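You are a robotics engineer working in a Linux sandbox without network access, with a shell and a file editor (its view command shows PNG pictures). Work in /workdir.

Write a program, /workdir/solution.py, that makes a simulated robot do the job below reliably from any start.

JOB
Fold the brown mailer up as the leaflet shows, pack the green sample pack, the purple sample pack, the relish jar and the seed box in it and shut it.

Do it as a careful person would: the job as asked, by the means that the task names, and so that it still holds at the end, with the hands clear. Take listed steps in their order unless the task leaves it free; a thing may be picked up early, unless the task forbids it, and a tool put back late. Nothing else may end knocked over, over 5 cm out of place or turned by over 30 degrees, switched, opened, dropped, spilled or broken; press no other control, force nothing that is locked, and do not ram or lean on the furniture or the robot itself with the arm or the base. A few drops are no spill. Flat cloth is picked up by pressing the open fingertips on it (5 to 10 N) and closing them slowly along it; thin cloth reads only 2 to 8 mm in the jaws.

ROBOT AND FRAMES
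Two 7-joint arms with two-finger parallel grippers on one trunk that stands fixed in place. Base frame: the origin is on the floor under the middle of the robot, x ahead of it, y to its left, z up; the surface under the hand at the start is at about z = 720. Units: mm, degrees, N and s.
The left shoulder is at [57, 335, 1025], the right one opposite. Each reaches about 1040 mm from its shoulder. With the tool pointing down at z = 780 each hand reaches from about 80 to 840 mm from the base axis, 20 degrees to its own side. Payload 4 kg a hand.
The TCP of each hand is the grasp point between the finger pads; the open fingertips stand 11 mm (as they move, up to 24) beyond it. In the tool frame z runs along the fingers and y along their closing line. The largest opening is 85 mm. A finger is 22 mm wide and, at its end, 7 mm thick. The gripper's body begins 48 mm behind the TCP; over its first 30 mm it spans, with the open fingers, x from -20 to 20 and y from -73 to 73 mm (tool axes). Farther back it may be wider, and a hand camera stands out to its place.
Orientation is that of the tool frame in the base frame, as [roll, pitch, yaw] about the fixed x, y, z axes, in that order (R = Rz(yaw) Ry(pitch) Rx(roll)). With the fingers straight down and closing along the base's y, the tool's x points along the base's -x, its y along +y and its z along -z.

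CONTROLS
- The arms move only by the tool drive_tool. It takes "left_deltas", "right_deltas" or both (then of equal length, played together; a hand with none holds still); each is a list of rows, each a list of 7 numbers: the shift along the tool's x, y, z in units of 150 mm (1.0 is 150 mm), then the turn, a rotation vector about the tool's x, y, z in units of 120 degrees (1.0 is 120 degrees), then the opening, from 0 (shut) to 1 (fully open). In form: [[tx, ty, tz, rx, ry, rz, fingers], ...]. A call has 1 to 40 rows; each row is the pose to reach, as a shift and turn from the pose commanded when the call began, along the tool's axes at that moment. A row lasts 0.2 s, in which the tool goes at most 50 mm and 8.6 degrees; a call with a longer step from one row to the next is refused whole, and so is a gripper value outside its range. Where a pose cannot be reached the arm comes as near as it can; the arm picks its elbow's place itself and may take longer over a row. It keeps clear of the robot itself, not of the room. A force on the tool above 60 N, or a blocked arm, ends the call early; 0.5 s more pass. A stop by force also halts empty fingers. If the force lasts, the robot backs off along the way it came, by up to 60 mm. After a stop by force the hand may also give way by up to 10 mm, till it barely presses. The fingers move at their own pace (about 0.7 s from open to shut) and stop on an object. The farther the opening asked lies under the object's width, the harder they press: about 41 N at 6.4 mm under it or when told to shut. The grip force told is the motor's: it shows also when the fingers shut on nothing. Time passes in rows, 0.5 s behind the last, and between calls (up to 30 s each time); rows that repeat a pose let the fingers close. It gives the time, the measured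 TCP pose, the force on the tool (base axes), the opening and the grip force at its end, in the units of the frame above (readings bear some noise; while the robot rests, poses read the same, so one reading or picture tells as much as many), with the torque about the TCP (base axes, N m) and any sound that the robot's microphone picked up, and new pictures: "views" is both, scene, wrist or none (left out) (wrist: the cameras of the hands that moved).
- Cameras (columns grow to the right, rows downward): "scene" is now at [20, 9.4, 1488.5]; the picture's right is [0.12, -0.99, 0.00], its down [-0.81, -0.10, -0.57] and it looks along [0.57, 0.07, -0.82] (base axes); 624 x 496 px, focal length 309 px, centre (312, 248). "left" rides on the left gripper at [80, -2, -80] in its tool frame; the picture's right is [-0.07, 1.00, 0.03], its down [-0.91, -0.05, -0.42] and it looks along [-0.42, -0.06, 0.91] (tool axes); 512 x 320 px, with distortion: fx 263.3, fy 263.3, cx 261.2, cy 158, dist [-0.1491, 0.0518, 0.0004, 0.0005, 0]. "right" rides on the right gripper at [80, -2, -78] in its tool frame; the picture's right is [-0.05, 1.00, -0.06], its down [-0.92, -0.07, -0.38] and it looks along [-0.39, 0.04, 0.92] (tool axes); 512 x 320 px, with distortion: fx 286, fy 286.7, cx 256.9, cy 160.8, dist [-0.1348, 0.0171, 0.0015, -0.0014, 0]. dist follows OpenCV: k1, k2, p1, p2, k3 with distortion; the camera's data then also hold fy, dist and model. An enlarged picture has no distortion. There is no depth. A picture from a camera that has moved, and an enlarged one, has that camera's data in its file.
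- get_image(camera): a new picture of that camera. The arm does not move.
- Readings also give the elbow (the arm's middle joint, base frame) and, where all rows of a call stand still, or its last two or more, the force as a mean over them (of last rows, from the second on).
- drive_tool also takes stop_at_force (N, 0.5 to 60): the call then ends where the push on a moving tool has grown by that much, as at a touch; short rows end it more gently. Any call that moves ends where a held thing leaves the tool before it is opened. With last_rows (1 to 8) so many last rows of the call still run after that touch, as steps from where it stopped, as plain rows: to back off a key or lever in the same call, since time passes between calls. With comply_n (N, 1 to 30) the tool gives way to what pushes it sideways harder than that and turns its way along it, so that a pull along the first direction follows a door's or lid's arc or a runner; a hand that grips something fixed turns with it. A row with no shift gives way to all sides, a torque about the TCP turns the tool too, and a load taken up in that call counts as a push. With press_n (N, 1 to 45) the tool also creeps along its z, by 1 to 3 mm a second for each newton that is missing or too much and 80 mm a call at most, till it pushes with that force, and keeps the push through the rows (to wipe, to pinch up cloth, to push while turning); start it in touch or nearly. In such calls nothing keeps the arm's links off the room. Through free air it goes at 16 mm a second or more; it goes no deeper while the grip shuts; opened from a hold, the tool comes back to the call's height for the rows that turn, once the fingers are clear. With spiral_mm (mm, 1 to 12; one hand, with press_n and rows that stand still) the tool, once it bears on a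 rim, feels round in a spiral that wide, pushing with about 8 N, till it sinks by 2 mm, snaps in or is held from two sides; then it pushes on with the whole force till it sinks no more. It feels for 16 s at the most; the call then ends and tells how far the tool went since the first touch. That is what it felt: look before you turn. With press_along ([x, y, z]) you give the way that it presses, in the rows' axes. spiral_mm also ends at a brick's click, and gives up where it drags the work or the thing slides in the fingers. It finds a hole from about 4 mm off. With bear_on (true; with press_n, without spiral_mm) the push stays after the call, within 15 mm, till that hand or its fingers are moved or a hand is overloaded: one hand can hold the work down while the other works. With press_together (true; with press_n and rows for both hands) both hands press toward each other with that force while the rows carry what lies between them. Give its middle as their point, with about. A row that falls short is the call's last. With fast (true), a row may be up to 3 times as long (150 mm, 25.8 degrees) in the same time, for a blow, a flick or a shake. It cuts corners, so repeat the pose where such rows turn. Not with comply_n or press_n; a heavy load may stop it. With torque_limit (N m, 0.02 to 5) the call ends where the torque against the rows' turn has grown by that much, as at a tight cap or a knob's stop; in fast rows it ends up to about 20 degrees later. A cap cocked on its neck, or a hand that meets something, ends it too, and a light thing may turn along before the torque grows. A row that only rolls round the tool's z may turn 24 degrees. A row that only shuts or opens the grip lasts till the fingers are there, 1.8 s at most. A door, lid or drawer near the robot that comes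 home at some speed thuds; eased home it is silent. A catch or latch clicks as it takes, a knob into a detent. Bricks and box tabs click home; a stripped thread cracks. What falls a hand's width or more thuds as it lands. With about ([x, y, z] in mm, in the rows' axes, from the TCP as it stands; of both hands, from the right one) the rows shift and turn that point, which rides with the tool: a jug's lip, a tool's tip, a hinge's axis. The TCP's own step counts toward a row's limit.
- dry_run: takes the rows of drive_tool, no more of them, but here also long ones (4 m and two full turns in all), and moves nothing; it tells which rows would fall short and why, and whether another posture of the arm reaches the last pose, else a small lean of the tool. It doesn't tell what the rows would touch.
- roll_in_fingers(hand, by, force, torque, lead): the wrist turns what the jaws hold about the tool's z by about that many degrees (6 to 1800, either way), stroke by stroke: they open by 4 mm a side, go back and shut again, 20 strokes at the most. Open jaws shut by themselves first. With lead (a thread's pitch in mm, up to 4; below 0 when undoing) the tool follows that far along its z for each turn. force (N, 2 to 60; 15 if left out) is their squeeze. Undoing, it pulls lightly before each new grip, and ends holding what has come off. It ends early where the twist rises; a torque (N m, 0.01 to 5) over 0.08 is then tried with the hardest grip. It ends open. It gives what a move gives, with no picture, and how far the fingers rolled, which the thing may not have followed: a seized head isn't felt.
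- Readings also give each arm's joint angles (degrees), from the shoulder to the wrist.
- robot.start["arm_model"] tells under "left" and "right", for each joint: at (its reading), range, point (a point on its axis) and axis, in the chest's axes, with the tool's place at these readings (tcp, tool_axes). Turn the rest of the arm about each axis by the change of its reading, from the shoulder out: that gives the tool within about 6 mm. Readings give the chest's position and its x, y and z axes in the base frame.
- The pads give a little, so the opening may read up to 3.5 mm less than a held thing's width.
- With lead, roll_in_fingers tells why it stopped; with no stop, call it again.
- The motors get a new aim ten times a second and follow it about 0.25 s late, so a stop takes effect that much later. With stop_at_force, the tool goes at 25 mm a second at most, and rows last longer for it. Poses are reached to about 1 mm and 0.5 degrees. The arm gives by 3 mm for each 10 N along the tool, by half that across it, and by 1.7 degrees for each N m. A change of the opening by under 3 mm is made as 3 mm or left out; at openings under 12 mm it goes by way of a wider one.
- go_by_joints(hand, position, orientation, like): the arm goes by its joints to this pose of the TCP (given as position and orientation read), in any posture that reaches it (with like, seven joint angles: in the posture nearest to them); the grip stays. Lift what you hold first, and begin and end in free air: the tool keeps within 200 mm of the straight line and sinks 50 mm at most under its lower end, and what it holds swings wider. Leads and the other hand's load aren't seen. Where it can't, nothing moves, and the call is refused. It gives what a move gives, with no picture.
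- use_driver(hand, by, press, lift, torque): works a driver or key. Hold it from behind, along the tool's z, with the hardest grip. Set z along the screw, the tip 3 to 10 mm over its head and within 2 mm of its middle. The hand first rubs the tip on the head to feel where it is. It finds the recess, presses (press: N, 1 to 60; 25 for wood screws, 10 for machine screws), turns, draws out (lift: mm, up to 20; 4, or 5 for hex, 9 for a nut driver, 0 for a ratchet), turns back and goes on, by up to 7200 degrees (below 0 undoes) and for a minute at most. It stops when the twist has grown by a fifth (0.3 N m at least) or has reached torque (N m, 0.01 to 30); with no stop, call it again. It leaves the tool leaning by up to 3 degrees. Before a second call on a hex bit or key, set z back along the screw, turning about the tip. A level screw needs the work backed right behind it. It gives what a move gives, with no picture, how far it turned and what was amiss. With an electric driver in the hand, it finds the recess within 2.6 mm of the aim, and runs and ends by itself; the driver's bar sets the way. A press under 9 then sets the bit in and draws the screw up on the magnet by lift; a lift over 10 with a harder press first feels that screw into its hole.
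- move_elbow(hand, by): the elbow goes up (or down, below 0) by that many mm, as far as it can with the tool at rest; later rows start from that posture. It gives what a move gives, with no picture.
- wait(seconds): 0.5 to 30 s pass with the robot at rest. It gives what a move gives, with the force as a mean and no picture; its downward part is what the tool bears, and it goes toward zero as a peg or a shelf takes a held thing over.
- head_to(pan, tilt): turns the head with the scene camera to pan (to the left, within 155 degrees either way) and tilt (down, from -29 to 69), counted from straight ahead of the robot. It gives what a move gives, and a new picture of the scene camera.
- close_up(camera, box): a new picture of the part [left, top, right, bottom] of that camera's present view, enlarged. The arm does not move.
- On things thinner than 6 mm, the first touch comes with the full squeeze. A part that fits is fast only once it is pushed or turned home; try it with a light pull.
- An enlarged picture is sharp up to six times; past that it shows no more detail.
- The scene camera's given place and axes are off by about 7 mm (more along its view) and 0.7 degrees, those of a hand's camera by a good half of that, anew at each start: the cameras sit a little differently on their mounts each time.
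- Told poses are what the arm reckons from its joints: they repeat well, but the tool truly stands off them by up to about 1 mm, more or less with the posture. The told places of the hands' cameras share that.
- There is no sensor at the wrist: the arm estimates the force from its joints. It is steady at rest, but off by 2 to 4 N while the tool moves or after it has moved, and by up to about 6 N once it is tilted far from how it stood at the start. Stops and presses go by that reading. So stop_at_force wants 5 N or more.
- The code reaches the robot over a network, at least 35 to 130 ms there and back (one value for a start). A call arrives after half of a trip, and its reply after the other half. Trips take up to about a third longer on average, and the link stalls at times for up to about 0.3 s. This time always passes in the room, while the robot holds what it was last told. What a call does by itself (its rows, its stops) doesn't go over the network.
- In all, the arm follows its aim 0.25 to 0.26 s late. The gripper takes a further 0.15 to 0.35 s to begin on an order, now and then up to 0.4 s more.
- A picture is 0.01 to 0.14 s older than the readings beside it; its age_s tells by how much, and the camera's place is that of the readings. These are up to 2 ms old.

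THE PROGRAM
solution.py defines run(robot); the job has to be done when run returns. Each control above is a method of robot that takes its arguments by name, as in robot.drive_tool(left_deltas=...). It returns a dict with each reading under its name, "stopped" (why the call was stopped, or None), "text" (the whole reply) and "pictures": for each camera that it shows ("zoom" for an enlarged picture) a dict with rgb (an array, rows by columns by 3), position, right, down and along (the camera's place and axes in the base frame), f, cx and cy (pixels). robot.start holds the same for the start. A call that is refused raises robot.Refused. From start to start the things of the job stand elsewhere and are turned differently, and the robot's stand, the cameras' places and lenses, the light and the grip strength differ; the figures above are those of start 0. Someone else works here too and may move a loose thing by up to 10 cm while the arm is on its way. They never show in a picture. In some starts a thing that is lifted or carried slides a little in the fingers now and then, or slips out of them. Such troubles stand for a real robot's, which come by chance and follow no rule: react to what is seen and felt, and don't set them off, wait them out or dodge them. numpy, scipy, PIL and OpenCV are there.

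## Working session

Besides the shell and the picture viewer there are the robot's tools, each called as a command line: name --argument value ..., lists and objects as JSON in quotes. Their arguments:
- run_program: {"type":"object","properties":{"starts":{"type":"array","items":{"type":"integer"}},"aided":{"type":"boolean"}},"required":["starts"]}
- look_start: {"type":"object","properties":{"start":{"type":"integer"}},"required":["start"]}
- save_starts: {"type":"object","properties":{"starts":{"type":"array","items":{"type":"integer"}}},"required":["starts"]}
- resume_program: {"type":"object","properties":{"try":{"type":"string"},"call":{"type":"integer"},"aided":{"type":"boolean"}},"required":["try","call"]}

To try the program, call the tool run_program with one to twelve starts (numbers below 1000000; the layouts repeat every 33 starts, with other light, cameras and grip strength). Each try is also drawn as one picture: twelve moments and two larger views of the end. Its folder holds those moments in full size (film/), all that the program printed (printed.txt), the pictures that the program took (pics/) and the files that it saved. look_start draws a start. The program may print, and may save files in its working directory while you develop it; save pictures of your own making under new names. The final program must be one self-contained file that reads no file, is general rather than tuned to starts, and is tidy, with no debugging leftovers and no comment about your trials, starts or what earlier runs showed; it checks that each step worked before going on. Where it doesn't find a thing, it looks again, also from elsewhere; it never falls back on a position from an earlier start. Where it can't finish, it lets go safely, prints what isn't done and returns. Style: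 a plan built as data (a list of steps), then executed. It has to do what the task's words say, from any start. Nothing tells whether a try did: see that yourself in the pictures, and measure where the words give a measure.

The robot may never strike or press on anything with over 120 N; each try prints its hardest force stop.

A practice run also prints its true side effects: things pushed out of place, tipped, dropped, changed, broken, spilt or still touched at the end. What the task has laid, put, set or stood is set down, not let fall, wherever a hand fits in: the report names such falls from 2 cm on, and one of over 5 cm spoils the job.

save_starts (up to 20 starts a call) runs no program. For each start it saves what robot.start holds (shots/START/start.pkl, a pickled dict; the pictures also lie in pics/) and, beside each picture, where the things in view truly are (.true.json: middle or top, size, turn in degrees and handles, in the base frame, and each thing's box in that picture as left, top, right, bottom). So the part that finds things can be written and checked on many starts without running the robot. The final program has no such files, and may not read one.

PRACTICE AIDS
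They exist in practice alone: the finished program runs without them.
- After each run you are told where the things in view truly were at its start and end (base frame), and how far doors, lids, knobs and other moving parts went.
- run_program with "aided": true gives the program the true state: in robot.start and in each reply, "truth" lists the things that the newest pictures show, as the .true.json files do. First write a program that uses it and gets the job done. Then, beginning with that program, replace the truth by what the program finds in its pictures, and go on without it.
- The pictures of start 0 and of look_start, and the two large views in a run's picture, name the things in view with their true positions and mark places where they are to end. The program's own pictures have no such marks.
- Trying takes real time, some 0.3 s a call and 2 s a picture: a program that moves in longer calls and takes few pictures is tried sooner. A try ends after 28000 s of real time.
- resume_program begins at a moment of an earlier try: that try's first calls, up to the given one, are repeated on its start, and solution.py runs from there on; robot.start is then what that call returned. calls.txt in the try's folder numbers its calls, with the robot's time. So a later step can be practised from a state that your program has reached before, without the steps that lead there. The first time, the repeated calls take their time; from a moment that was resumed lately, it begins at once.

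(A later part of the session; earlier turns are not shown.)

```bash
cd /workdir && ls && cat src/1_rig.py
```

```text
__pycache__
b.sh
dev
keep
l.sh
p.sh
pics
runs
s.sh
shots
solution.py
src
start0
x.sh
"""Folds a mailer up from its flat blank, packs four goods in it and shuts it.

Card springs back, so each fold is taken well past its angle and held there while the other hand keeps the mailer
in place. After every step both hands leave the view, and a model of the mailer or of the goods is fitted to a new
picture to check the step. The plan is the list of steps at the end of this file. Units: mm, degrees, N and s.
"""
import contextlib
import itertools
import math
import re
from collections import namedtuple

import cv2
import numpy as np
from scipy.spatial import cKDTree
from scipy.spatial.transform import Rotation

# ------------------------------------------------------------------------------------------ geometry

X, Y, Z = np.eye(3)


def cos(degrees):
    return math.cos(math.radians(degrees))


def sin(degrees):
    return math.sin(math.radians(degrees))


def tan(degrees):
    return math.tan(math.radians(degrees))


def wrap(degrees, period=360):
    return (degrees + period / 2) % period - period / 2


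def bearing(v):
    return math.degrees(math.atan2(v[1], v[0]))


def unit(v):
    return np.asarray(v, float) / np.linalg.norm(v)


def rotation(vector):
    return cv2.Rodrigues(np.radians(np.asarray(vector, float)))[0]


def frame(origin, axes=np.eye(3)):
    T = np.eye(4)
    T[:3, :3], T[:3, 3] = axes, origin
    return T


def place(point, yaw):
    return frame(point, rotation(yaw * Z))


def yaw_of(T):
    return bearing(T[:3, 0])


def apply(T, points):
    return np.asarray(points, float) @ T[:3, :3].T + T[:3, 3]


def within(T, points):
    """The points as seen from the frame T."""
    return apply(np.linalg.inv(T), points)


def turn_between(A, B):
    return Rotation.from_matrix(A[:3, :3].T @ B[:3, :3]).as_rotvec(degrees=True)


def blend(A, B, share):
    return frame(A[:3, 3] + share * (B - A)[:3, 3], A[:3, :3] @ rotation(share * turn_between(A, B)))


# ------------------------------------------------------------------------------------------ the arms

HANDS = ("left", "right")
SIDE = {"left": -1, "right": 1}
OTHER = {"left": "right", "right": "left"}
SHOULDER = {hand: np.array([57.0, -335 * side, 1025]) for hand, side in SIDE.items()}
FULL_OPENING, WRIST_BEHIND_TCP = 85.0, 310.0
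FINGER_HALF_WIDTH, FINGER_THICKNESS = 11.0, 6.5
HANGING = np.diag([1.0, -1.0, -1.0])


def tip_reach(opening):
    """How far the fingertips stand beyond the TCP at this opening."""
    return math.sqrt(57.0 ** 2 - (opening / 2 - 6.2) ** 2) - 33.0


def tool_pose(tip, along, camera_side, opening):
    """The pose with the fingertips at tip, the fingers pointing along and the hand's camera toward camera_side."""
    x = unit(camera_side - along * np.dot(camera_side, along))
    return frame(tip - along * tip_reach(opening), np.column_stack([x, np.cross(along, x), along]))


def swing_to(along):
    """The rotation vector that tips a hanging tool into this direction."""
    axis = np.array([along[1], -along[0], 0.0])
    size = np.linalg.norm(axis)
    return axis / max(size, 1e-9) * math.degrees(math.atan2(size, -along[2]))


def middle_heading(hand, point):
    """Where the hand's camera faces when the wrist's roll is in the middle of its range."""
    return bearing(point - SHOULDER[hand]) + 25 * SIDE[hand]


def posture(hand, T):
    """A pose as position, swing and heading; the heading is counted within the range of that hand's wrist."""
    swing, middle = swing_to(T[:3, 2]), middle_heading(hand, T[:3, 3])
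    return np.r_[T[:3, 3], swing[:2], middle + wrap(bearing(rotation(-swing) @ T[:3, 0]) - middle)]


def from_posture(p):
    return frame(p[:3], rotation([p[3], p[4], 0]) @ rotation(p[5] * Z) @ HANGING)


def leaning(tip, heading, lean, opening, tilt=0):
    """The pose whose camera faces heading; the hand leans toward its camera, and tilts along its closing line."""
    axes = rotation(heading * Z) @ rotation(tilt * X) @ rotation(lean * Y) @ HANGING
    return frame(tip - axes[:, 2] * tip_reach(opening), axes)


HOME = {hand: from_posture([400, -330 * side, 1090, 0, 0, 110 * side]) for hand, side in SIDE.items()}
HOME_JOINTS = [-45, 30, -70, 100, 30, 85, 65]


def ease(hand, T):
    """The margin, in about mm, by which the arm holds this pose while the other hand is at home."""
    wrist, outward = apply(T, -WRIST_BEHIND_TCP * Z), unit((T[:3, 3] - SHOULDER[hand]) * [1, 1, 0])
    stretch = np.linalg.norm(wrist - SHOULDER[hand])
    roll = posture(hand, T)[5] - middle_heading(hand, T[:3, 3])
    return min(712 - stretch, stretch - 280, 3 * (145 - abs(roll)), 400 * (T[:3, 2] @ outward + sin(20)),
               np.linalg.norm((wrist - HOME[OTHER[hand]][:3, 3])[:2]) - 190)


class Trouble(Exception):
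    """Something did not go as planned."""


class Rig:
    """The robot, driven through absolute tool poses."""

    def __init__(self, robot):
        self.robot, self.reading, self.clicks = robot, robot.start, 0
        self.aim = {hand: self.pose(hand) for hand in HANDS}
        self.jaws = {hand: self.opening(hand) for hand in HANDS}

    def pose(self, hand):
        axes = Rotation.from_euler("xyz", self.reading[hand + "_orientation"], degrees=True).as_matrix()
        return frame(self.reading[hand + "_position"], axes)

    def opening(self, hand):
        return self.reading[hand + "_opening"]

    def squeeze(self, hand):
        return self.reading[hand + "_finger_force"]

    def tip(self, hand):
        return apply(self.pose(hand), Z * tip_reach(self.opening(hand)))

    def call(self, control, **arguments):
        try:
            reply = getattr(self.robot, control)(**arguments)
        except self.robot.Refused as refusal:
            raise Trouble(f"{control} was refused: {refusal}")
        self.reading = {**self.reading, **reply}
        self.clicks += sum(line.count("click") for line in reply["text"].splitlines() if line.startswith("heard"))
        return reply

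    def wait(self, seconds):
        self.call("wait", seconds=seconds)

    def row(self, hand, pose, opening):
        return [*map(float, within(self.aim[hand], pose[:3, 3]) / 150),
                *map(float, turn_between(self.aim[hand], pose) / 120), float(np.clip(opening / FULL_OPENING, 0, 1))]

    def split(self, paths, step, spin):
        """Cuts the hands' paths into equally many rows, none longer than step and spin."""
        rows = {hand: [(self.aim[hand], self.jaws[hand])] for hand in paths}
        for i in range(max(map(len, paths.values()))):
            legs = {}
            for hand, path in paths.items():
                station = path[min(i, len(path) - 1)]
                legs[hand] = rows[hand][-1] + (station if isinstance(station, tuple) else (station, rows[hand][-1][1]))
            length = max(max(np.linalg.norm((B - A)[:3, 3]) / step, np.linalg.norm(turn_between(A, B)) / spin)
                         for A, _, B, _ in legs.values())
            shares = np.linspace(0, 1, max(1, math.ceil(length - 1e-6)) + 1)[1:]
            for hand, (A, a, B, b) in legs.items():
                rows[hand] += [(blend(A, B, s), a + (b - a) * s) for s in shares]
        return {hand: r[1:] for hand, r in rows.items()}

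    def drive(self, paths, step=40.0, spin=8.0, touch=None, carrying=False):
        """Leads each hand through its stations, in step with the other. Tells whether a touch ended the move.

        A station is a pose, or a pose with the opening to have there. step and spin are per row.
        """
        rows, options = self.split(paths, step, spin), {"stop_at_force": touch} if touch else {}
        first, total = 0, len(next(iter(rows.values())))
        while first < total:
            part = {hand: r[first:first + 40] for hand, r in rows.items()}
            reply = self.call("drive_tool", **{hand + "_deltas": [self.row(hand, *station) for station in p]
                                               for hand, p in part.items()}, **options)
            stopped = reply["stopped"] or ("a pose was out of reach" if "out of reach" in reply["text"] else None)
            for hand, p in part.items():
                self.aim[hand], self.jaws[hand] = p[-1]
            if not stopped:
                first += 40
                continue
            self.aim.update({hand: self.pose(hand) for hand in (HANDS if "measured" in stopped else part)})
            if touch and "as much as was asked" in stopped:
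                return True
            if carrying or "left the tool" not in stopped:
                raise Trouble(stopped)
            # Card that slides off an empty finger is told like a lost load, so the move goes on from that row.
            row = re.search(r"row (\d+)", stopped)
            first = min(first + (int(row.group(1)) - 1 if row else 39), total - 1)
        return False

    def travel(self, goals, opening=None, step=44.0, carrying=False):
        """Moves through free air along lists of poses; each wrist rolls the way round that its joint allows."""
        if opening is not None:
            self.jaws.update(dict.fromkeys(goals, opening))
        paths = {hand: [posture(hand, self.aim[hand])] for hand in goals}
        for i in range(max(map(len, goals.values()))):
            legs = {hand: (paths[hand][-1], posture(hand, g[min(i, len(g) - 1)])) for hand, g in goals.items()}
            length = max(max(np.linalg.norm((b - a)[:3]) / step, np.linalg.norm((b - a)[3:]) / 8.2)
                         for a, b in legs.values())
            for hand, (a, b) in legs.items():
                paths[hand] += list(np.linspace(a, b, max(1, math.ceil(length)) + 1)[1:])
        self.drive({hand: [from_posture(p) for p in path[1:]] for hand, path in paths.items()}, 49, 8.5,
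                   carrying=carrying)

    def set_jaws(self, hand, opening):
        self.drive({hand: [(self.aim[hand], opening)]})

    def reset_arm(self, hand):
        """Brings an arm that is high over the table home by its joints, with its elbow up."""
        orientation = Rotation.from_matrix(HOME[hand][:3, :3]).as_euler("xyz", degrees=True)
        for detour in (70 * Z, 120 * X, 100 * SIDE[hand] * Y, None):
            try:
                self.call("go_by_joints", hand=hand, position=HOME[hand][:3, 3].tolist(),
                          orientation=orientation.tolist(), like=HOME_JOINTS)
                break
            except Trouble:
                self.travel({hand: [HOME[hand] if detour is None else frame(detour) @ HOME[hand]]})
        self.aim[hand] = HOME[hand]

    def go_home(self):
        away = [hand for hand in HANDS if self.aim[hand] is not HOME[hand]]
        if away:
            self.travel({hand: [HOME[hand]] for hand in away})
        for hand in away:
            self.reset_arm(hand)
```

```bash
cd /workdir && cat src/4_job.py src/7_plan.py
```

```text
# ------------------------------------------------------------------------------------------ looking

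ROUGH_TABLE = 720.0
HEAD_TILT = 52
MAILER_ZONE = np.array([(x, y, 0) for x in (-265, 265) for y in (-150, 305)])
HANDY_SPOT, NEAR_X = np.array([505.0, -20]), 425.0
GOOD_MATCH = 0.42


class Job:
    """What is known of the work: the mailer's frame M and its panels' angles, the goods and the table."""

    def __init__(self, robot):
        self.rig = Rig(robot)
        self.sizes = {camera: picture["rgb"].shape[1::-1] for camera, picture in robot.start["pictures"].items()}
        self.mounts = {camera: np.zeros(6) for camera in self.sizes}
        self.M, self.angles = place((600, 0, ROUGH_TABLE), 0), dict(FLAT)
        self.things, self.widths, self.locked, self.retries = {}, {}, set(), 0
        self.whole_scene = self.map = self.work_spot = self.near_spot = self.load = None

    @property
    def table(self):
        return self.M[2, 3]

    def mailer(self, names=PANELS):
        return mailer_solids(self.M, self.angles, names)

    def at(self, hand, tip, lean, roll, opening=0.0, push=None):
        """The tool pose with the fingertips at tip, in the mailer's frame mirrored so that +x is the hand's own side.

        lean is outward and toward the lid. roll 0 has the camera toward the lid, 90 inward and 180 to the front.
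        With push, it is the fingertips' foremost corner in that direction that comes to lie at tip.
        """
        along = unit([-tan(lean[0]), -tan(lean[1]), -1])
        camera = rotation(swing_to(along)) @ [-sin(roll), cos(roll), 0]
        tip, mirror = np.array(tip, float), np.array([SIDE[hand], 1, 1])
        if push is not None:
            closing = np.cross(along, camera)
            tip -= push * (FINGER_HALF_WIDTH * abs(push @ camera) + FINGER_THICKNESS * abs(push @ closing))
        return self.M @ tool_pose(tip * mirror, along * mirror, camera * mirror, opening)

    def view(self, camera, points=None):
        """A new picture without distortion; that of the scene camera can be enlarged to some points."""
        box = [0, 0, *self.sizes[camera]]
        if points is not None:
            pixels = np.clip(self.whole_scene.project([np.asarray(points)])[0], 0, self.sizes[camera])
            box = [*pixels.min(axis=0), *pixels.max(axis=0)]
        reply = self.rig.call("close_up", camera=camera, box=[int(side) for side in box])
        return View(reply["pictures"]["zoom"], camera, self.mounts[camera])

    def view_around(self, point, reach):
        return self.view("scene", point + block(2 * reach[0], 2 * reach[1], 0))

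    def turn_head(self, pan):
        self.rig.call("head_to", pan=pan, tilt=HEAD_TILT)
        self.whole_scene = self.view("scene")

    def seek_mailer(self):
        """Searches the table for the mailer, ahead and then to either side."""
        for pan in (0, 35, -35):
            self.turn_head(pan)
            view = self.whole_scene.balance(self.mailer())
            match, point, yaw = search(view, view.card, lambda p, yaw: mailer_solids(place(p, yaw), self.angles),
                                       (600 * cos(pan), 600 * sin(pan), self.table), (300, 420), range(0, 360, 4), 5.0)
            if match > 0.55:
                self.M = place(point, yaw)
                return
        raise Trouble("the mailer is not in sight")

    def locate(self, panels=(), more_views=()):
        """Measures where the mailer lies and the angles of some of its panels."""
        for _ in range(3):
            views = [v.balance(self.mailer()) for v in (self.view("scene", apply(self.M, MAILER_ZONE)), *more_views)]
            M, angles = self.M, dict(self.angles)
            for _ in range(2):
                for name in panels:
                    angles[name] = panel_angle(views, M, angles, name)
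                M, angles, on_edge = fit_mailer(views[:1], M, angles)
            if on_edge > 0.55:
                self.M, self.angles = M, angles
                return
            self.seek_mailer()
        raise Trouble("the mailer's shape is not the expected one")

    def look_for(self, name, view, near, reach):
        """That one of the goods if the view shows it within reach of a point, else None."""
        others = [thing for thing in self.things.values() if thing.name != name]
        screens = self.mailer(["front wall"] if self.locked else [])
        width = self.things[name].width if self.locked and self.in_box(near) else None
        thing = find_thing(view, name, near, reach, others, screens, width)
        return thing if thing.match > GOOD_MATCH else None

    def lookouts(self, name):
        """Views in which to look for one of the goods, each with the part of the table that it serves."""
        if name in self.things:
            last = self.things[name]
            view = self.view_around(last.point, (200, 200))
            yield view.balance(self.mailer() + last.solids()), last.point, (130, 130)
        middle = np.array([660, 0, self.table])
        yield self.view_around(middle, (380, 540)).balance(self.mailer()), middle, (360, 520)
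        for hand, x in itertools.product(HANDS, (720, 480)):
            point = np.array([x, -SIDE[hand] * 170, self.table])
            self.rig.travel({hand: [leaning(point + 310 * Z, 0, -20, FULL_OPENING)]}, FULL_OPENING)
            view = self.view(hand)
            self.rig.go_home()
            yield view.balance(self.mailer() + [point + block(100, 100, 0)]), point + 130 * X, (150, 300)

    def note(self, thing):
        """Keeps where a thing was seen. Its width is taken from all sightings of it and of its like."""
        widths = self.widths.setdefault(thing.name.split()[-1], [])
        if not self.in_box(thing.point):
            widths.append(thing.width)
        self.things[thing.name] = thing._replace(width=np.median(widths or [thing.width]))
        return self.things[thing.name]

    def find(self, name):
        for view, near, reach in self.lookouts(name):
            thing = self.look_for(name, view, near, reach)
            if thing:
                foot = self.table + CARD * self.in_box(thing.point)
                return self.note(thing._replace(point=np.array([*thing.point[:2], foot])))
        raise Trouble(f"the {name} is not in sight")

    def in_box(self, point):
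        return bool(np.all(np.abs(within(self.M, point)[:2]) < (92, 56)))


def find_mailer(job):
    """Finds the blank, feels how high it lies, and sets the three cameras right by their views of it."""
    rig = job.rig
    rig.drive({hand: [frame((*T[:2, 3], HOME[hand][2, 3]), T[:3, :3])] for hand, T in rig.aim.items()})
    for hand in HANDS:
        rig.reset_arm(hand)
    job.seek_mailer()
    middle = apply(job.M, MIDDLE)
    hand = "left" if middle[1] > 0 else "right"

    def finger(height):
        return leaning(middle + height * Z, 110 * SIDE[hand], 0, 0)

    rig.travel({hand: [finger(180), finger(25)]}, 0)
    if not rig.drive({hand: [finger(-25)]}, step=2, touch=6):
        raise Trouble("the table was not felt")
    job.M[2, 3] = rig.tip(hand)[2] - CARD
    rig.drive({hand: [finger(180)]})
    views = []
    for turn in (130, -50):
        spots = {h: np.array([min(middle[0], 620), np.clip(middle[1], -140, 140) - 165 * side, job.table + 170])
                 for h, side in SIDE.items()}
        poses = {h: [leaning(p, bearing(p - SHOULDER[h]) + SIDE[h] * turn, 0, FULL_OPENING)] for h, p in spots.items()}
        if not views:
            rig.travel({hand: poses[hand]})
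        rig.travel(poses, FULL_OPENING)
        views += [job.view(h) for h in HANDS]
    rig.go_home()
    views.append(job.view_around(middle, (260, 260)))
    mounts, M, on_edge = calibrate([view.balance(job.mailer()) for view in views], job.M)
    if on_edge < 0.7:
        raise Trouble("the cameras do not agree on the blank")
    job.mounts, job.M = mounts, M


def find_goods(job):
    """Finds the goods and maps the table round them. The two yellow ones are told apart by trying either first."""
    view, near, reach = next(job.lookouts(None))
    trials, names = [], list(GOODS)
    for order in (names, names[:2] + names[:1:-1]):
        found = []
        for name in order:
            found.append(find_thing(view, name, near, reach, found))
        trials.append(found)
    best = max(trials, key=lambda found: sum(thing.match for thing in found))
    job.things = {thing.name: thing for thing in best if thing.match > GOOD_MATCH}
    known = job.mailer() + [job.find(name).bulk() for name in GOODS]
    job.map = TableMap(job.view_around(near, (440, 600)).balance(job.mailer()), apply(job.M, MIDDLE), known)
    choose_work_spot(job)


def choose_work_spot(job):
    """Picks the place for folding: handy for both arms, on the table top, and with the wrists off other things."""
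    clutter = cKDTree(job.map.clutter)

    def cost(spot):
        M = place((*spot, job.table), -90)
        corners = apply(M, [(x, y, 0) for x in (-245, 245) for y in (NEAR_X - spot[0], 0)] + [(45, -95, 0)])
        middle, *wrists = clutter.query(apply(M, [MIDDLE, (-400, -70, 0), (400, -70, 0)]))[0]
        return (3 * np.maximum(0, 50 - job.map.value(job.map.room, corners)).sum() + 3 * max(0, 265 - middle)
                + np.maximum(0, 140 - np.array(wrists)).sum() + 0.3 * math.dist(spot, HANDY_SPOT))

    x, y = min((HANDY_SPOT + shift for shift in itertools.product((-20, -10, 0), range(-50, 51, 10))), key=cost)
    job.work_spot, job.near_spot = place((x, y, job.table), -90), place((NEAR_X, y, job.table), -90)


# ------------------------------------------------------------------------------------------ checks
# A check looks at the work and tells how far it is amiss: 0 is right, and up to 1 will do after the last try.

EAR_RANGE, UPRIGHT = (70, 120), (82, 100)
SIDE_PANELS = ("outer wall", "wall top", "inner wall")
TUCK_LANE = -48


def set_aside(job, name):
    job.find(name)
    return in_the_way(job, name) / 30


def lies_at(job, spot):
    job.locate()
    return max(0, astray(job, spot) - 1)


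def folded(job, ranges, also=(), more_views=()):
    """ranges gives the angles that some panels should have; also names others that may have moved."""
    job.locate([*ranges, *also], more_views)
    return max(max(0, low - job.angles[name], job.angles[name] - high) for name, (low, high) in ranges.items()) / 6


def side_locked(job, hand):
    names = [f"{hand} {panel}" for panel in SIDE_PANELS]
    if folded(job, {names[0]: UPRIGHT}):
        job.locked.discard(hand)
        job.locate(names)
    elif hand in job.locked:
        squared = names + ["front wall", "back wall", f"{hand} front ear", f"{hand} back ear"]
        job.angles.update(dict.fromkeys(squared, 90.0))
        return 0
    return math.inf


def packed(job, name):
    """A thing in the box is set right if it lies far from its place or where the tuck flap will come down."""
    job.locate()
    thing = job.find(name)
    if not job.in_box(thing.point):
        return math.inf
    off = np.abs(within(job.M, thing.point)[:2] - PACKING[name].slot(thing))
    front = within(job.M, thing.body())[:, 1].min()
    return int(off[0] > 14 or off[1] > thing.length / 3 or front < TUCK_LANE)


def lid_shut(job):
    """A lid that stands ajar hardly shows from above, so a hand's camera looks at it from the side."""
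    from_the_side = []
    if folded(job, {"lid": (LID_LOW, 95)}) == 0:
        job.rig.travel({"right": [job.at("right", (150, 40, 120), (45, 0), 180)]}, 0)
        from_the_side.append(job.view("right"))
        job.rig.go_home()
        if folded(job, {"lid": (86, 95)}, more_views=from_the_side) == 0:
            return 0
    job.locate(["tuck flap", "lid"], from_the_side)
    return math.inf


# ------------------------------------------------------------------------------------------ the plan

# act and check are each a function with its arguments. A step without a check raises Trouble by itself.
Step = namedtuple("Step", "what act check tries", defaults=(None, 3))

PLAN = [
    Step("find the mailer", (find_mailer,)),
    Step("find the goods", (find_goods,)),
    *[Step(f"clear the {name} out of the way", (park, name), (set_aside, name), 5) for name in GOODS],
    Step("turn the blank's front to the robot", (steer,), (lies_at, "work_spot"), 6),
    Step("raise the front wall", (raise_front,),
         (folded, {"front wall": (80, 105)}, ["left front ear", "right front ear"])),
    Step("draw the blank near", (slide_to, "near_spot"), (lies_at, "near_spot")),
    Step("crease the tuck flap", (crease_tuck,), (folded, {"tuck flap": (14, 80)})),
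    Step("raise the back wall", (raise_back,), (folded, {"back wall": (77, 100)}, ["left back ear", "right back ear"])),
    Step("slide the mailer back", (slide_to, "work_spot"), (lies_at, "work_spot")),
    *[Step(f"fold the {hand} ears in", (fold_ears, hand),
           (folded, {f"{hand} back ear": EAR_RANGE, f"{hand} front ear": EAR_RANGE}, ["back wall", "front wall"]))
      for hand in HANDS],
    *[Step(f"raise the {hand} side wall", (raise_side, hand),
           (folded, {f"{hand} outer wall": (22, 95)}, [f"{hand} inner wall", "back wall"])) for hand in HANDS],
    *[Step(f"roll the {hand} inner wall in", (roll_side, hand), (side_locked, hand), 6) for hand in HANDS],
    *[Step(f"pack the {name}", (pack, name), (packed, name), 5) for name in GOODS],
    *[Step(f"fold the {hand} wing of the lid", (fold_wing, hand), (folded, {f"{hand} lid wing": (88, 120)}))
      for hand in HANDS],
    Step("tuck the flap in and shut the lid", (shut_lid,), (lid_shut,)),
]


def let_go(job):
    """Sets down what a hand carries, frees the card, and draws both hands up and home."""
    rig = job.rig
    if job.load and rig.squeeze(job.load[0].hand) > 1.5:
        hand = job.load[0].hand
        with contextlib.suppress(Trouble):
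            drop = rig.tip(hand)[2] - job.table - PACKING[job.load[1].name].height
            rig.drive({hand: [frame(-drop * Z) @ rig.aim[hand]]}, step=4, touch=8)
    job.load = None
    for hand in HANDS:
        if math.dist(rig.aim[hand][:3, 3], HOME[hand][:3, 3]) < 5:
            continue
        with contextlib.suppress(Trouble):
            if rig.opening(hand) > 1.2:
                rig.set_jaws(hand, max(26, rig.opening(hand) + 6))
            rig.drive({hand: [rig.aim[hand] @ frame(-70 * Z)]}, step=15)
            rig.drive({hand: [frame(max(0, job.table + 240 - rig.tip(hand)[2]) * Z) @ rig.aim[hand]]})
    with contextlib.suppress(Trouble):
        rig.go_home()


def carry_out(job, step):
    """Tries a step till its check is content. Tells whether the work can go on."""
    for job.retries in range(step.tries):
        amiss = math.inf
        try:
            step.act[0](job, *step.act[1:])
            job.rig.go_home()
            amiss = 0
        except Trouble as trouble:
            print(f"Trying to {step.what}: {trouble}")
            let_go(job)
        if step.check:
            try:
                amiss = step.check[0](job, *step.check[1:])
            except Trouble as trouble:
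                print(f"After trying to {step.what}: {trouble}")
                let_go(job)
                amiss = math.inf
        if amiss == 0:
            break
    return amiss <= 1


def run(robot):
    job = Job(robot)
    for number, step in enumerate(PLAN):
        if not carry_out(job, step):
            let_go(job)
            print("Not done: " + "; ".join(left.what for left in PLAN[number:]) + ".")
            return
    print("The mailer is folded, packed and shut.")
```

```bash
cd /workdir && wc src/* && cat src/5_fold.py | head -420
```

```text
  264  1293 10704 src/1_rig.py
  113   750  5345 src/2_model.py
  272  1750 14176 src/3_see.py
  193  1100  9550 src/4_job.py
  413  2581 20377 src/5_fold.py
  220  1433 11069 src/6_goods.py
  141   697  6006 src/7_plan.py
 1616  9604 77227 total
# ------------------------------------------------------------------------------------------ moving the mailer

NOTCH_PAIRS = [((161.5, -73), (-102.5, 227)), ((-161.5, -73), (102.5, 227)),
               ((161.5, -73), (-161.5, 73)), ((-161.5, -73), (161.5, 73))]
MOST_SLANT = 62


def reaching(hand, tip):
    """The most upright direction of the fingers with which that hand reaches a point, and its lean."""
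    outward = unit((tip - SHOULDER[hand]) * [1, 1, 0])
    for lean in range(70):
        along = sin(lean) * outward - cos(lean) * Z
        if np.linalg.norm(tip - (WRIST_BEHIND_TCP + tip_reach(0)) * along - SHOULDER[hand]) < 712:
            break
    return along, lean


def standing(hand, point):
    """The pose with the lowest corner of the shut fingers at this point."""
    along, camera = reaching(hand, point)[0], SIDE[hand] * Y
    rise = np.abs(tool_pose(point, along, camera, 0)[2, :2]) @ (FINGER_HALF_WIDTH, FINGER_THICKNESS)
    return tool_pose(point + rise * Z, along, camera, 0)


def steering(job, swing):
    """The frames that the blank goes through as its middle slides to the work spot's and it then turns by swing."""
    start, end = apply(job.M, MIDDLE), apply(job.work_spot, MIDDLE)
    moves = [frame(p) for p in np.linspace(start, end, 6)]
    moves += [place(end, a) for a in np.linspace(0, swing, int(abs(swing) / 6) + 2)[1:]]
    return [T @ frame(-start) @ job.M for T in moves]


def steer(job):
    """One stroke toward the work spot, with a fingertip in each of two opposite notches of the flat blank."""
    rig, wanted, options = job.rig, wrap(yaw_of(job.work_spot) - yaw_of(job.M)), []
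    for pair in NOTCH_PAIRS:
        notches = dict(zip(HANDS, sorted(((*p, 0) for p in pair), key=lambda p: -apply(job.M, p)[1])))
        slant = bearing(apply(job.M, notches["left"]) - apply(job.M, notches["right"])) - 90
        swing = np.clip(slant + wanted, -MOST_SLANT, MOST_SLANT) - slant
        lean = max(reaching(hand, apply(job.M, p))[1] for hand, p in notches.items())
        strain = max(0, abs(slant) - MOST_SLANT) + max(0, lean - 30)
        options.append((abs(wanted - swing) + 10 * strain + lean / 10, swing, notches))
    _, swing, notches = min(options, key=lambda option: option[0])

    def fingers(*stations):
        return {hand: [standing(hand, apply(M, notch) + height * Z) for M, height in stations]
                for hand, notch in notches.items()}

    frames = steering(job, swing)
    rig.travel(fingers((job.M, 90), (job.M, 12)), 0)
    rig.drive(fingers((job.M, 5), *[(M, -3) for M in [job.M] * 2 + frames + frames[-1:]]), step=16)
    job.M = frames[-1]
    rig.drive(fingers((job.M, 90)))


def front_grip(job, hand, height, forward=0, lean=22):
    return job.at(hand, (42, -56.5 - forward, height), (lean, 0), 90, CARD)


@contextlib.contextmanager
def front_wall_held(job, hand, height=26, bear=8, lean=22):
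    """The hand grips the standing front wall and bears it down on the table; this gives the pose in which it does."""
    def grip(z, forward=0):
        return front_grip(job, hand, z, forward, lean)

    rig = job.rig
    rig.travel({hand: [grip(130, 40), grip(72, 30), grip(70, 6), grip(height, 5)]}, 26)
    rig.drive({hand: [(grip(height), 0)]})
    if not 1.2 < rig.opening(hand) < 6:
        raise Trouble("the front wall is not in the fingers")
    rig.drive({hand: [grip(height - bear)]}, step=4)
    yield rig.aim[hand]
    rig.drive({hand: [grip(height)]}, step=4)
    rig.set_jaws(hand, 26)
    rig.drive({hand: [grip(height + 3, 6), grip(70, 6), grip(72, 30), grip(130, 50)]})


def slide_to(job, spot, height=26):
    """Slides the mailer by its front wall to the near spot or the work spot."""
    with front_wall_held(job, "right", height, bear=0):
        job.M = getattr(job, spot).copy()
        job.rig.drive({"right": [front_grip(job, "right", height)]}, step=10, spin=3)


def astray(job, spot):
    """How far the mailer lies from the near spot or the work spot, in units of what is near enough."""
    goal = getattr(job, spot)
    return max(math.dist(apply(job.M, MIDDLE), apply(goal, MIDDLE)) / 14, abs(wrap(yaw_of(job.M) - yaw_of(goal))) / 5)


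def draw_back(job):
    """Slides the mailer back to the work spot if it has been pushed far from it."""
    if astray(job, "work_spot") > 2.5:
        slide_to(job, "work_spot", WALL_GRIP_OVER_GOODS)
        job.rig.go_home()
        job.locate()


# ------------------------------------------------------------------------------------------ folding

GIVE_PER_NEWTON = 0.65
SETTING_TIME = 7
OVER_SIDE = (95, -15, 78)


class Press(namedtuple("Press", "point lean roll force")):
    """The left hand's fingertips holding the flat card down at a point."""

    def over(self, job, *heights):
        return [job.at("left", (*self.point, z), self.lean, self.roll) for z in heights]

    def down(self, job):
        return job.at("left", (*self.point, CARD - self.force * GIVE_PER_NEWTON), self.lean, self.roll, push=-Z)


def pry(job, hand, hinge, outward, length, roll, press, top, holding, lean=0):
    """Lifts a flat panel by pushing a fingertip against its cut edge and swinging that up about the hinge.

    press is how far the finger aims past the edge. The other hand, in the pose holding, braces against the push.
    """
    rig, other, hinge, outward = job.rig, OTHER[hand], np.array([*hinge, 0.0]), np.array([*outward, 0.0])
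    press += 2 * job.retries

    def edge(angle, beyond=0, offset=0):
        tip = hinge + (length + beyond) * (cos(angle) * outward + sin(angle) * Z) + offset
        return job.at(hand, tip, (lean, 0), roll, push=-outward)

    brace = frame(0.65 * press * job.M[:3, :3] @ (outward * [SIDE[hand], 1, 1])) @ holding
    rig.travel({hand: [edge(0, 10, 70 * Z), edge(0, 10, 10 * Z)]}, 0)
    rig.drive({hand: [edge(0, 7, -2.5 * Z)], other: [holding]}, step=7)
    rig.drive({hand: [edge(0, -press, -2.5 * Z)], other: [brace]}, step=4)
    rig.drive({hand: [edge(angle, 0, -press * outward) for angle in range(0, top + 1, 3)]})
    rig.drive({hand: [edge(top - 5, 6), edge(top - 17, 21)], other: [holding]}, step=15)


def raise_front(job, top=165):
    rig, press = job.rig, Press((-15, 25), (33, 0), 180, 41)

    def under(angle, radius=45):
        inward = np.array([0, sin(angle), cos(angle)])
        tip = np.array([55, -56.5 - radius * cos(angle), CARD / 2 + radius * sin(angle)]) - CARD / 2 * inward
        return job.at("right", tip, (20, np.interp(angle, (20, 110), (0, -15))), 180, push=inward if angle > 70 else Y)

    rig.travel({"left": press.over(job, 100, 14)}, 0)
    if job.angles["front wall"] < 12:
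        pry(job, "right", (45, -56.5), (0, -1), 57.5, 180, 21, 45, press.down(job))
    else:
        rig.drive({"left": [press.down(job)]}, step=7)
        rig.travel({"right": [under(45, 130)]}, 0)
    rig.travel({"right": [under(15, 72), under(6, 65)]})
    rig.drive({"right": [under(angle) for angle in np.linspace(8, top, 22)]}, step=8)
    rig.wait(SETTING_TIME)
    rig.drive({"right": [under(angle) for angle in np.linspace(top, 65, 9)] + [under(60, 100)]})
    rig.drive({"left": press.over(job, 0, 12, 40, 100)})


def crease_tuck(job):
    """Bends the tuck flap up a little, so that a fingertip can get under the lid."""
    press = Press((-40, 135), (35, 0), 170, 39)
    job.rig.travel({"left": press.over(job, 100, 14)}, 0)
    pry(job, "right", (45, 224.2), (0, 1), 51.3, 0, 18, 54, press.down(job), lean=10)
    job.rig.drive({"left": press.over(job, 0, 12, 40, 100), "right": [frame(80 * Z) @ job.rig.aim["right"]]}, step=20)


def raise_back(job, top=165):
    """Swings the lid and the back wall over from under the tuck flap, then pushes the wall itself further."""
    rig, press = job.rig, Press((145, -25), (45, 0), 170, 31)

    def behind(angle, radius, lean, x=10, proud=0.0):
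        inward = np.array([0, -sin(angle), cos(angle)])
        tip = np.array([x, 56.5 + radius * cos(angle), CARD / 2 + radius * sin(angle)]) - proud * inward
        return job.at("right", tip, (15, lean), 0, push=inward if proud or angle > 75 else -Y)

    def on_wall(angle):
        return behind(angle, 45, 23, -10, CARD / 2)

    rig.travel({"left": press.over(job, 100, 14),
                "right": [job.at("right", (220, 270, 130), (15, 0), 0), behind(10, 232, 0), behind(4, 225, 0)]}, 0)
    rig.drive({"left": [press.down(job)], "right": [behind(1, 220, 0)]}, step=8)
    rig.drive({"right": [behind(*s) for s in (
        (1, 210, 0), (8, 203, 0), (16, 198, 5), (30, 191, 10), (45, 190, 15), (60, 192, 15), (75, 194, 15),
        (90, 196, 10), (110, 198, 0), (125, 199, 0), (142, 200, 0))]}, step=14)
    rig.wait(5)
    rig.drive({"right": [behind(angle, 200, lean) for angle, lean in (
        (125, 0), (110, 0), (95, 5), (80, 15), (62, 20))]}, step=30)
    rig.travel({"right": [job.at("right", (0, 150, 40), (15, 20), 0)]})
    rig.drive({"right": [on_wall(angle) for angle in np.linspace(60, top, 15)]}, step=15)
    rig.wait(SETTING_TIME)
    rig.drive({"right": [on_wall(angle) for angle in np.linspace(top, 65, 9)]
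               + [job.at("right", (20, 125, 70), (15, 15), 0), job.at("right", (250, 125, 140), (15, 5), 0)]})
    rig.drive({"left": press.over(job, 0, 12, 40, 100)})


def fold_ears(job, hand, top=168):
    """Sweeps the back ear and then the front ear of one side inward."""
    def on_ear(back, angle, radius=38):
        along, inward = np.array([cos(angle), -back * sin(angle), 0]), np.array([-sin(angle), -back * cos(angle), 0])
        lean, roll = ((43, np.interp(angle, (100, top), (-10, -24))), 135) if back > 0 else ((25, 0), 180)
        return job.at(hand, (95, back * 58.5, 26) + radius * along - CARD / 2 * inward, lean, roll, push=inward)

    with front_wall_held(job, OTHER[hand]):
        for end, back in (("back", 1), ("front", -1)):
            now = job.angles[f"{hand} {end} ear"]
            if job.retries and now >= EAR_RANGE[0]:
                continue
            start, aside = min(now, -25), job.at(hand, (190, 0, 70), (30, 0), 150)
            job.rig.travel({hand: [aside, on_ear(back, start - 10, 100), on_ear(back, start - 28, 47)]}, 0)
            job.rig.drive({hand: [on_ear(back, angle) for angle in np.linspace(start - 10, top, 21)]}, step=10)
            job.rig.wait(SETTING_TIME if back > 0 else 0.5)
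            job.rig.drive({hand: [on_ear(back, angle) for angle in np.linspace(top, 50, 9)] + [aside]}, step=20)


def on_side(job, hand, *stations):
    """The path of the fingers that work on that hand's side wall. A station is x, z, lean and maybe the opening."""
    def station(x, z, lean, opening=0.0):
        return job.at(hand, (x, -8, z), (lean, -6), 180, opening), opening

    return {hand: [station(*numbers) for numbers in stations]}


def raise_side(job, hand):
    """Pries the inner wall up, gets under it and lifts the whole side till it stands."""
    rig = job.rig
    with front_wall_held(job, OTHER[hand]) as holding:
        if job.angles[f"{hand} inner wall"] < 18:
            pry(job, hand, (163.1, -29), (1, 0), 57.4, 150, 17, 54, holding)
            job.angles[f"{hand} inner wall"] = 30.0
        rig.travel({hand: [pose for pose, _ in on_side(job, hand, (243, 30, 10), (235, 6, 10))[hand]]}, 0)
        rig.drive(on_side(job, hand, (215, 12, 10), (201, 38, 10), (180, 60, 15), (156, 78, 20), (132, 89, 25),
                          (108, 94, 30), (82, 94, 30), (70, 91, 30)), step=12)
        rig.drive(on_side(job, hand, (108, 96, 30), (135, 92, 30), (195, 85, 30)), step=25)


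def seat_back(job, hand):
    """Pushes the back wall upright by the lid's wing, so that its ear lies below the side wall's top."""
    def finger(x, y):
        return job.at(hand, (x, y, 122), (45, 0), 170)

    job.rig.travel({hand: [finger(195, 60), finger(180, 125), finger(112, 125)]}, 0)
    job.rig.drive({hand: [finger(112, 44)]}, step=12)
    job.rig.drive({hand: [finger(112, 85), finger(195, 85)]})
    job.angles["back wall"] = 90.0


def crease_wall_top(job, hand):
    """Stands the side wall against the ears and presses its top down over them."""
    job.rig.travel({hand: [pose for pose, _ in on_side(job, hand, (240, 90, 25), (235, 45, 28))[hand]]})
    job.rig.drive(on_side(job, hand, (200, 33, 35), (172, 42, 40), (150, 52, 45), (125, 65, 45), (103, 69, 45)), 20)
    job.rig.drive(on_side(job, hand, (91, 67.5, 45), (88, 60, 38), (88.5, 52, 22)), step=4, spin=4)
    job.rig.wait(2)
    job.rig.drive(on_side(job, hand, (100, 70, 15), (170, 85, 35)), step=25)
    job.angles[f"{hand} wall top"] = 50.0


def astride(inner, outer):
    """The station with the two fingertips at these points (x, z)."""
    (x, z), (dx, dz) = np.add(inner, outer) / 2, np.subtract(outer, inner)
    return x, z, -bearing((dx, dz)), math.hypot(dx, dz)


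def scooping(inner, slope=16):
    """The inner fingertip at a point, closing upward on the wall's top: that lifts the tabs over the base."""
    across = np.array([cos(slope), sin(slope)])
    return astride(inner, inner + np.subtract((100, 60), inner) @ across * across)


def curl_inner_wall(job, hand):
    """Takes the side between the open fingers and leads the inner wall down into the box."""
    job.rig.drive(on_side(job, hand, (195, 110, 40), astride((131, 109), (170, 70))), step=30)
    job.rig.drive(on_side(job, hand, astride((89, 75), (130, 30)), astride((73, 84), (113, 34)),
                          astride((62, 86), (100, 35)), astride((54, 64), (100, 35))), step=12)
    job.rig.drive(on_side(job, hand, astride((57, 42), (100, 32)), scooping((62, 29), 0), scooping((70, 21), 14)),
                  step=5, spin=4)


def straddle_side(job, hand):
    """Brings the open fingers down over a side that is rolled already."""
    job.rig.travel({hand: [job.at(hand, (150, -25, 120), (10, -6), 180), job.at(hand, OVER_SIDE, (0, -6), 180)]}, 30)
    if job.rig.drive(on_side(job, hand, (93, 30, 0, 30)), step=5, touch=10):
        raise Trouble("the side wall sprang open")


def seat_tabs(job, hand):
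    """Draws the inner wall against the ears and strokes it down along them, so that its tabs enter their slots."""
    for inner in ((79, 23), (86, 25.5), (91, 27.5), (94.5, 28)):
        job.rig.drive(on_side(job, hand, scooping(inner)))
    job.rig.drive(on_side(job, hand, astride((97, 30), (115, 30)), astride((97, 12), (115, 12))), step=3, spin=4)
    job.rig.drive(on_side(job, hand, (95, 14, 0, 30)), step=4)
    job.rig.drive({hand: [job.at(hand, OVER_SIDE, (0, -6), 180)]})


def press_wall_top(job, hand):
    rig = job.rig
    rig.drive(on_side(job, hand, (95, 72, 0)))
    if rig.opening(hand) > 1.5:
        raise Trouble("the side wall sprang open")
    rig.drive(on_side(job, hand, (95, 44 - job.retries, 0)), step=4)
    rig.drive(on_side(job, hand, (95, 70, 0)), step=6)
    rig.drive({hand: [job.at(hand, (110, -25, 110), (10, -6), 180)]})
    job.angles.update({f"{hand} {panel}": 90.0 for panel in SIDE_PANELS})


def roll_side(job, hand):
    """Rolls the inner wall over the ears and presses it down till its tabs click into the base."""
    draw_back(job)
    rig, clicks = job.rig, job.rig.clicks
    with front_wall_held(job, OTHER[hand], lean=29) as holding:
        if job.angles[f"{hand} outer wall"] >= UPRIGHT[0]:
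            straddle_side(job, hand)
        else:
            if not job.locked:
                foot = job.M @ frame((0, -56.5, 0))
                rig.drive({OTHER[hand]: [foot @ frame((0, 0, 0), rotation(2.5 * X)) @ np.linalg.inv(foot) @ holding]})
            for stage in (crease_wall_top, curl_inner_wall):
                seat_back(job, hand)
                stage(job, hand)
        seat_tabs(job, hand)
        press_wall_top(job, hand)
        if rig.clicks > clicks:
            job.locked.add(hand)


# ------------------------------------------------------------------------------------------ the lid

LID_HINGE, LID_LENGTH, TUCK_LENGTH = np.array([56.5, 59.5]), 109.7, 51.3
# As the lid comes down: its angle, that of the tuck flap, and the lean of the hand that leads both.
SHUTTING = np.array([(0, 92, 20), (15, 95, 8), (30, 98, -5), (45, 105, -18), (57, 113, -28), (68, 111, -35)])
TUCK_ENTERED = 74


def on_lid(lid, height, depth=0.0):
    """(y, z) of the point this far up the lid and this far in front of its middle plane."""
    return LID_HINGE + height * np.array([-sin(lid), cos(lid)]) - depth * np.array([cos(lid), sin(lid)])


def on_tuck(lid, tuck, radius):
    """(y, z) of the point on the tuck flap's outer face this far from its hinge."""
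    return on_lid(lid, LID_LENGTH + radius * cos(tuck) + CARD / 2 * sin(tuck),
                  radius * sin(tuck) - CARD / 2 * cos(tuck))


def fold_wing(job, hand, top=179):
    draw_back(job)
    rig = job.rig

    def on_wing(angle, radius=40):
        along, inward = np.array([cos(angle), -sin(angle), 0]), np.array([-sin(angle), -cos(angle), 0])
        share = np.interp(angle, (40, 150), (0, 1))
        return job.at(hand, (87, 56.5, 113) + radius * along - CARD / 2 * inward, (58, -50 * share), 90 - 18 * share,
                      push=inward)

    aside = job.at(hand, (190, 20, 130), (58, 0), 90)
    with front_wall_held(job, OTHER[hand], WALL_GRIP_OVER_GOODS):
        rig.travel({hand: [aside, job.at(hand, (180, 90, 120), (58, 0), 90), on_wing(-25, 46)]}, 0)
        rig.drive({hand: [on_wing(angle) for angle in np.linspace(-5, top, 22)]}, step=10)
        rig.wait(SETTING_TIME)
        rig.drive({hand: [on_wing(angle) for angle in np.linspace(top, 60, 8)] + [aside]}, step=15)


def fold_tuck(job, top=100):
    """Bends the tuck flap forward by pressing down on its cut edge."""
    def on_edge(tuck, rise=0):
        y, z = on_tuck(np.interp(tuck, (40, 70), (-3, -1)), tuck, TUCK_LENGTH) + (2, -2)
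        return job.at("right", (25, y, z + rise), (15, 0), 180)

    now = job.angles["tuck flap"]
    job.rig.travel({"right": [job.at("right", (170, 0, 270), (20, 0), 170), on_edge(now, 30), on_edge(now, 6)]}, 0)
    job.rig.drive({"right": [on_edge(tuck) for tuck in [*np.linspace(now, top, 12), top]]}, step=10)
    job.rig.drive({"right": [on_edge(tuck) for tuck in np.linspace(top, 45, 5)] + [on_edge(45, 20)]}, step=15)


def shut_lid(job):
    """Leads the lid down with the tuck flap bent between the open fingers, while the left hand backs the box."""
    rig, now = job.rig, job.angles["lid"]

    def cage(lid, tuck, lean, slack=0, back=0):
        front = on_tuck(lid, tuck, 38)
        across, normal = np.array([cos(lean), -sin(lean)]), np.array([cos(lid), sin(lid)])
        opening = (on_lid(lid, 0, -CARD / 2) - front) @ normal / (across @ normal) + slack
        tip = front + across * opening / 2
        return job.at("right", (10, *tip), (0, lean), 90, opening) @ frame(-back * Z), opening

    def on_top(lid, lean, opening):
        tip = on_lid(lid, 80, -CARD / 2) + opening / 2 * np.array([-cos(lean), sin(lean)])
        return job.at("right", (10, *tip), (0, lean), 90, opening), opening

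    def catch_tuck():
        lean = np.interp(now, SHUTTING[:, 0], SHUTTING[:, 2])
        rig.travel({"right": [cage(now, 45, lean - 10, 12, back)[0] for back in (45, 25)]}, 40)
        rig.drive({"right": [cage(now, 50, lean - 8, 10), cage(now, 70, lean - 4, 5), cage(now, 92, lean)]}, 4, 3)

    backing = [job.at("left", point, lean, roll, push=-Y) for point, lean, roll in (
        ((190, -80, 130), (25, 0), 90), ((180, 100, 110), (28, 5), 30), ((90, 100, 65), (40, 25), 15),
        ((15, 75, 33), (55, 41), 15), ((-5, 58.5, 30), (56, 42), 15))]
    if now < 12:
        with front_wall_held(job, "left", WALL_GRIP_OVER_GOODS):
            fold_tuck(job)
            catch_tuck()
    elif now < TUCK_ENTERED:
        catch_tuck()
    else:
        rig.travel({"right": [frame(70 * Z) @ on_top(65, -15, 46)[0], on_top(65, -15, 46)[0]]}, 46)
    rig.travel({"left": backing}, 0)
    if now < TUCK_ENTERED:
        rig.drive({"right": [cage(*station) for station in SHUTTING if station[0] > min(now, 60)]}, 5, 3)
    rig.drive({"right": [on_top(76, -22, 46), on_top(84, -15, 50), on_top(94, -15, 54)]}, 3, 3)
    rig.wait(10)
    job.angles.update(dict.fromkeys(("lid", "tuck flap", "left lid wing", "right lid wing"), 90.0))
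    rig.travel({"left": backing[-2:0:-1]})
    rig.drive({"right": [on_top(84, -15, 54), on_top(65, -15, 62)]}, step=5)
    rig.drive({"right": [frame(70 * Z) @ rig.aim["right"]]})
```

```bash
cd /workdir && cat b.sh dev/res.py s.sh; ls dev; ls runs | tail -20; cat runs/059*/printed.txt | head -60
```

```text
#!/bin/bash
# ./b.sh [extra files]: development build;  ./b.sh final: the program alone
cd /workdir
if [ "$1" = final ]; then cat src/[1-7]_*.py > solution.py; else cat src/[1-7]_*.py dev/hooks.py "$@" > solution.py; fi
python3 -m py_compile solution.py
"""python3 dev/res.py RUN STEP [LAST]: development build that begins at that step; prints the call to resume from"""
import sys,pickle,zlib,base64,os
run,step=sys.argv[1],int(sys.argv[2]); last=sys.argv[3] if len(sys.argv)>3 else '98'
with open(f'/workdir/runs/{run}/states.pkl','rb') as f:
    while True:
        e=pickle.load(f)
        if e[0]==step: break
blob=base64.b85encode(zlib.compress(pickle.dumps(e)))
open('/tmp/res.py','w').write(f'''
def run(robot):
    e=pickle.loads(__import__('zlib').decompress(__import__('base64').b85decode({blob!r})))
    class R:
        start={{**robot.wait(seconds=0.5),'pictures':{{c:{{'rgb':np.zeros(s)}} for c,s in dict(scene=(496,624,3),left=(320,512,3),right=(320,512,3)).items()}}}}
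        def __getattr__(s,k): return getattr(robot,k)
    job=Job(R()); _J.append(job); _n[1]=e[1]+1; job.__dict__.update(e[2]); job.things={{n:Thing(*t) for n,t in e[3].items()}}
    job.map=TableMap.__new__(TableMap); job.map.grid=table_grid((620,0,job.table),(440,640),5.0); job.map.room=e[4]['room'].astype(float); job.map.clutter=e[4]['clutter'].astype(float)
    job.rig.aim=dict(HOME); job.whole_scene=job.view('scene')
    first=[s.what for s in PLAN].index(e[5]) if len(e)>5 else e[0]
    for step in PLAN[first:{last}+1]:
        if not carry_out(job,step): let_go(job); print('STOPPED at',step.what); return
''')
os.system('cd /workdir; ./b.sh /tmp/res.py '+' '.join(sys.argv[4:])); print('resume',run,'call',e[1])
#!/bin/bash
# ./s.sh RUN STEP [grep] [from,to] [width]: compact log of one step
awk "/^STEP $2 /,/^STEP $(($2+1)) /" /workdir/runs/$1/log.txt | grep -E "${3:-.}" | sed -E 's/ +/ /g; s/ \[[0-9]+\]//; s/stopped in.*left the.*/LOST/; s/([a-z]{4})[a-z_]*:([0-9]+)/\1\2/; s/ o0.0\/[0-9]+//g; s/\.[0-9]?([] ])/\1/g; s/ (sam|rel|see)\[[^ ]*/&/g' | sed -n "${4:-1,60}p" | cut -c1-${5:-140}
chroma.py
chroma2.py
col.py
core.py
dbg.py
e1.py
e2.py
e3.py
e4.py
e5.py
e6.py
ed.py
ev.py
ev3.py
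ev4.py
ev5.py
ev6.py
fake.py
fold.py
grips.py
hooks.py
lid.py
model.py
mont.py
mosaic.png
mosaic.py
off.py
off2.py
ov.py
pics.py
res.py
rolls.py
see.py
seek.py
smoke.py
sum.py
survey.py
survey_x.py
tiles.pkl
tops.py
x.py
x_pack.py
x_tab.py
x_tab0.py
055_start1021
055_start1024
055_start1027
055_start1030
055_start1033
056_start32
057_start1980
057_start1982
057_start1983
057_start1985
057_start1986
057_start1988
057_start1989
057_start1991
057_start1994
057_start1995
057_start1997
057_start1998
058_start1985
059_start0
```

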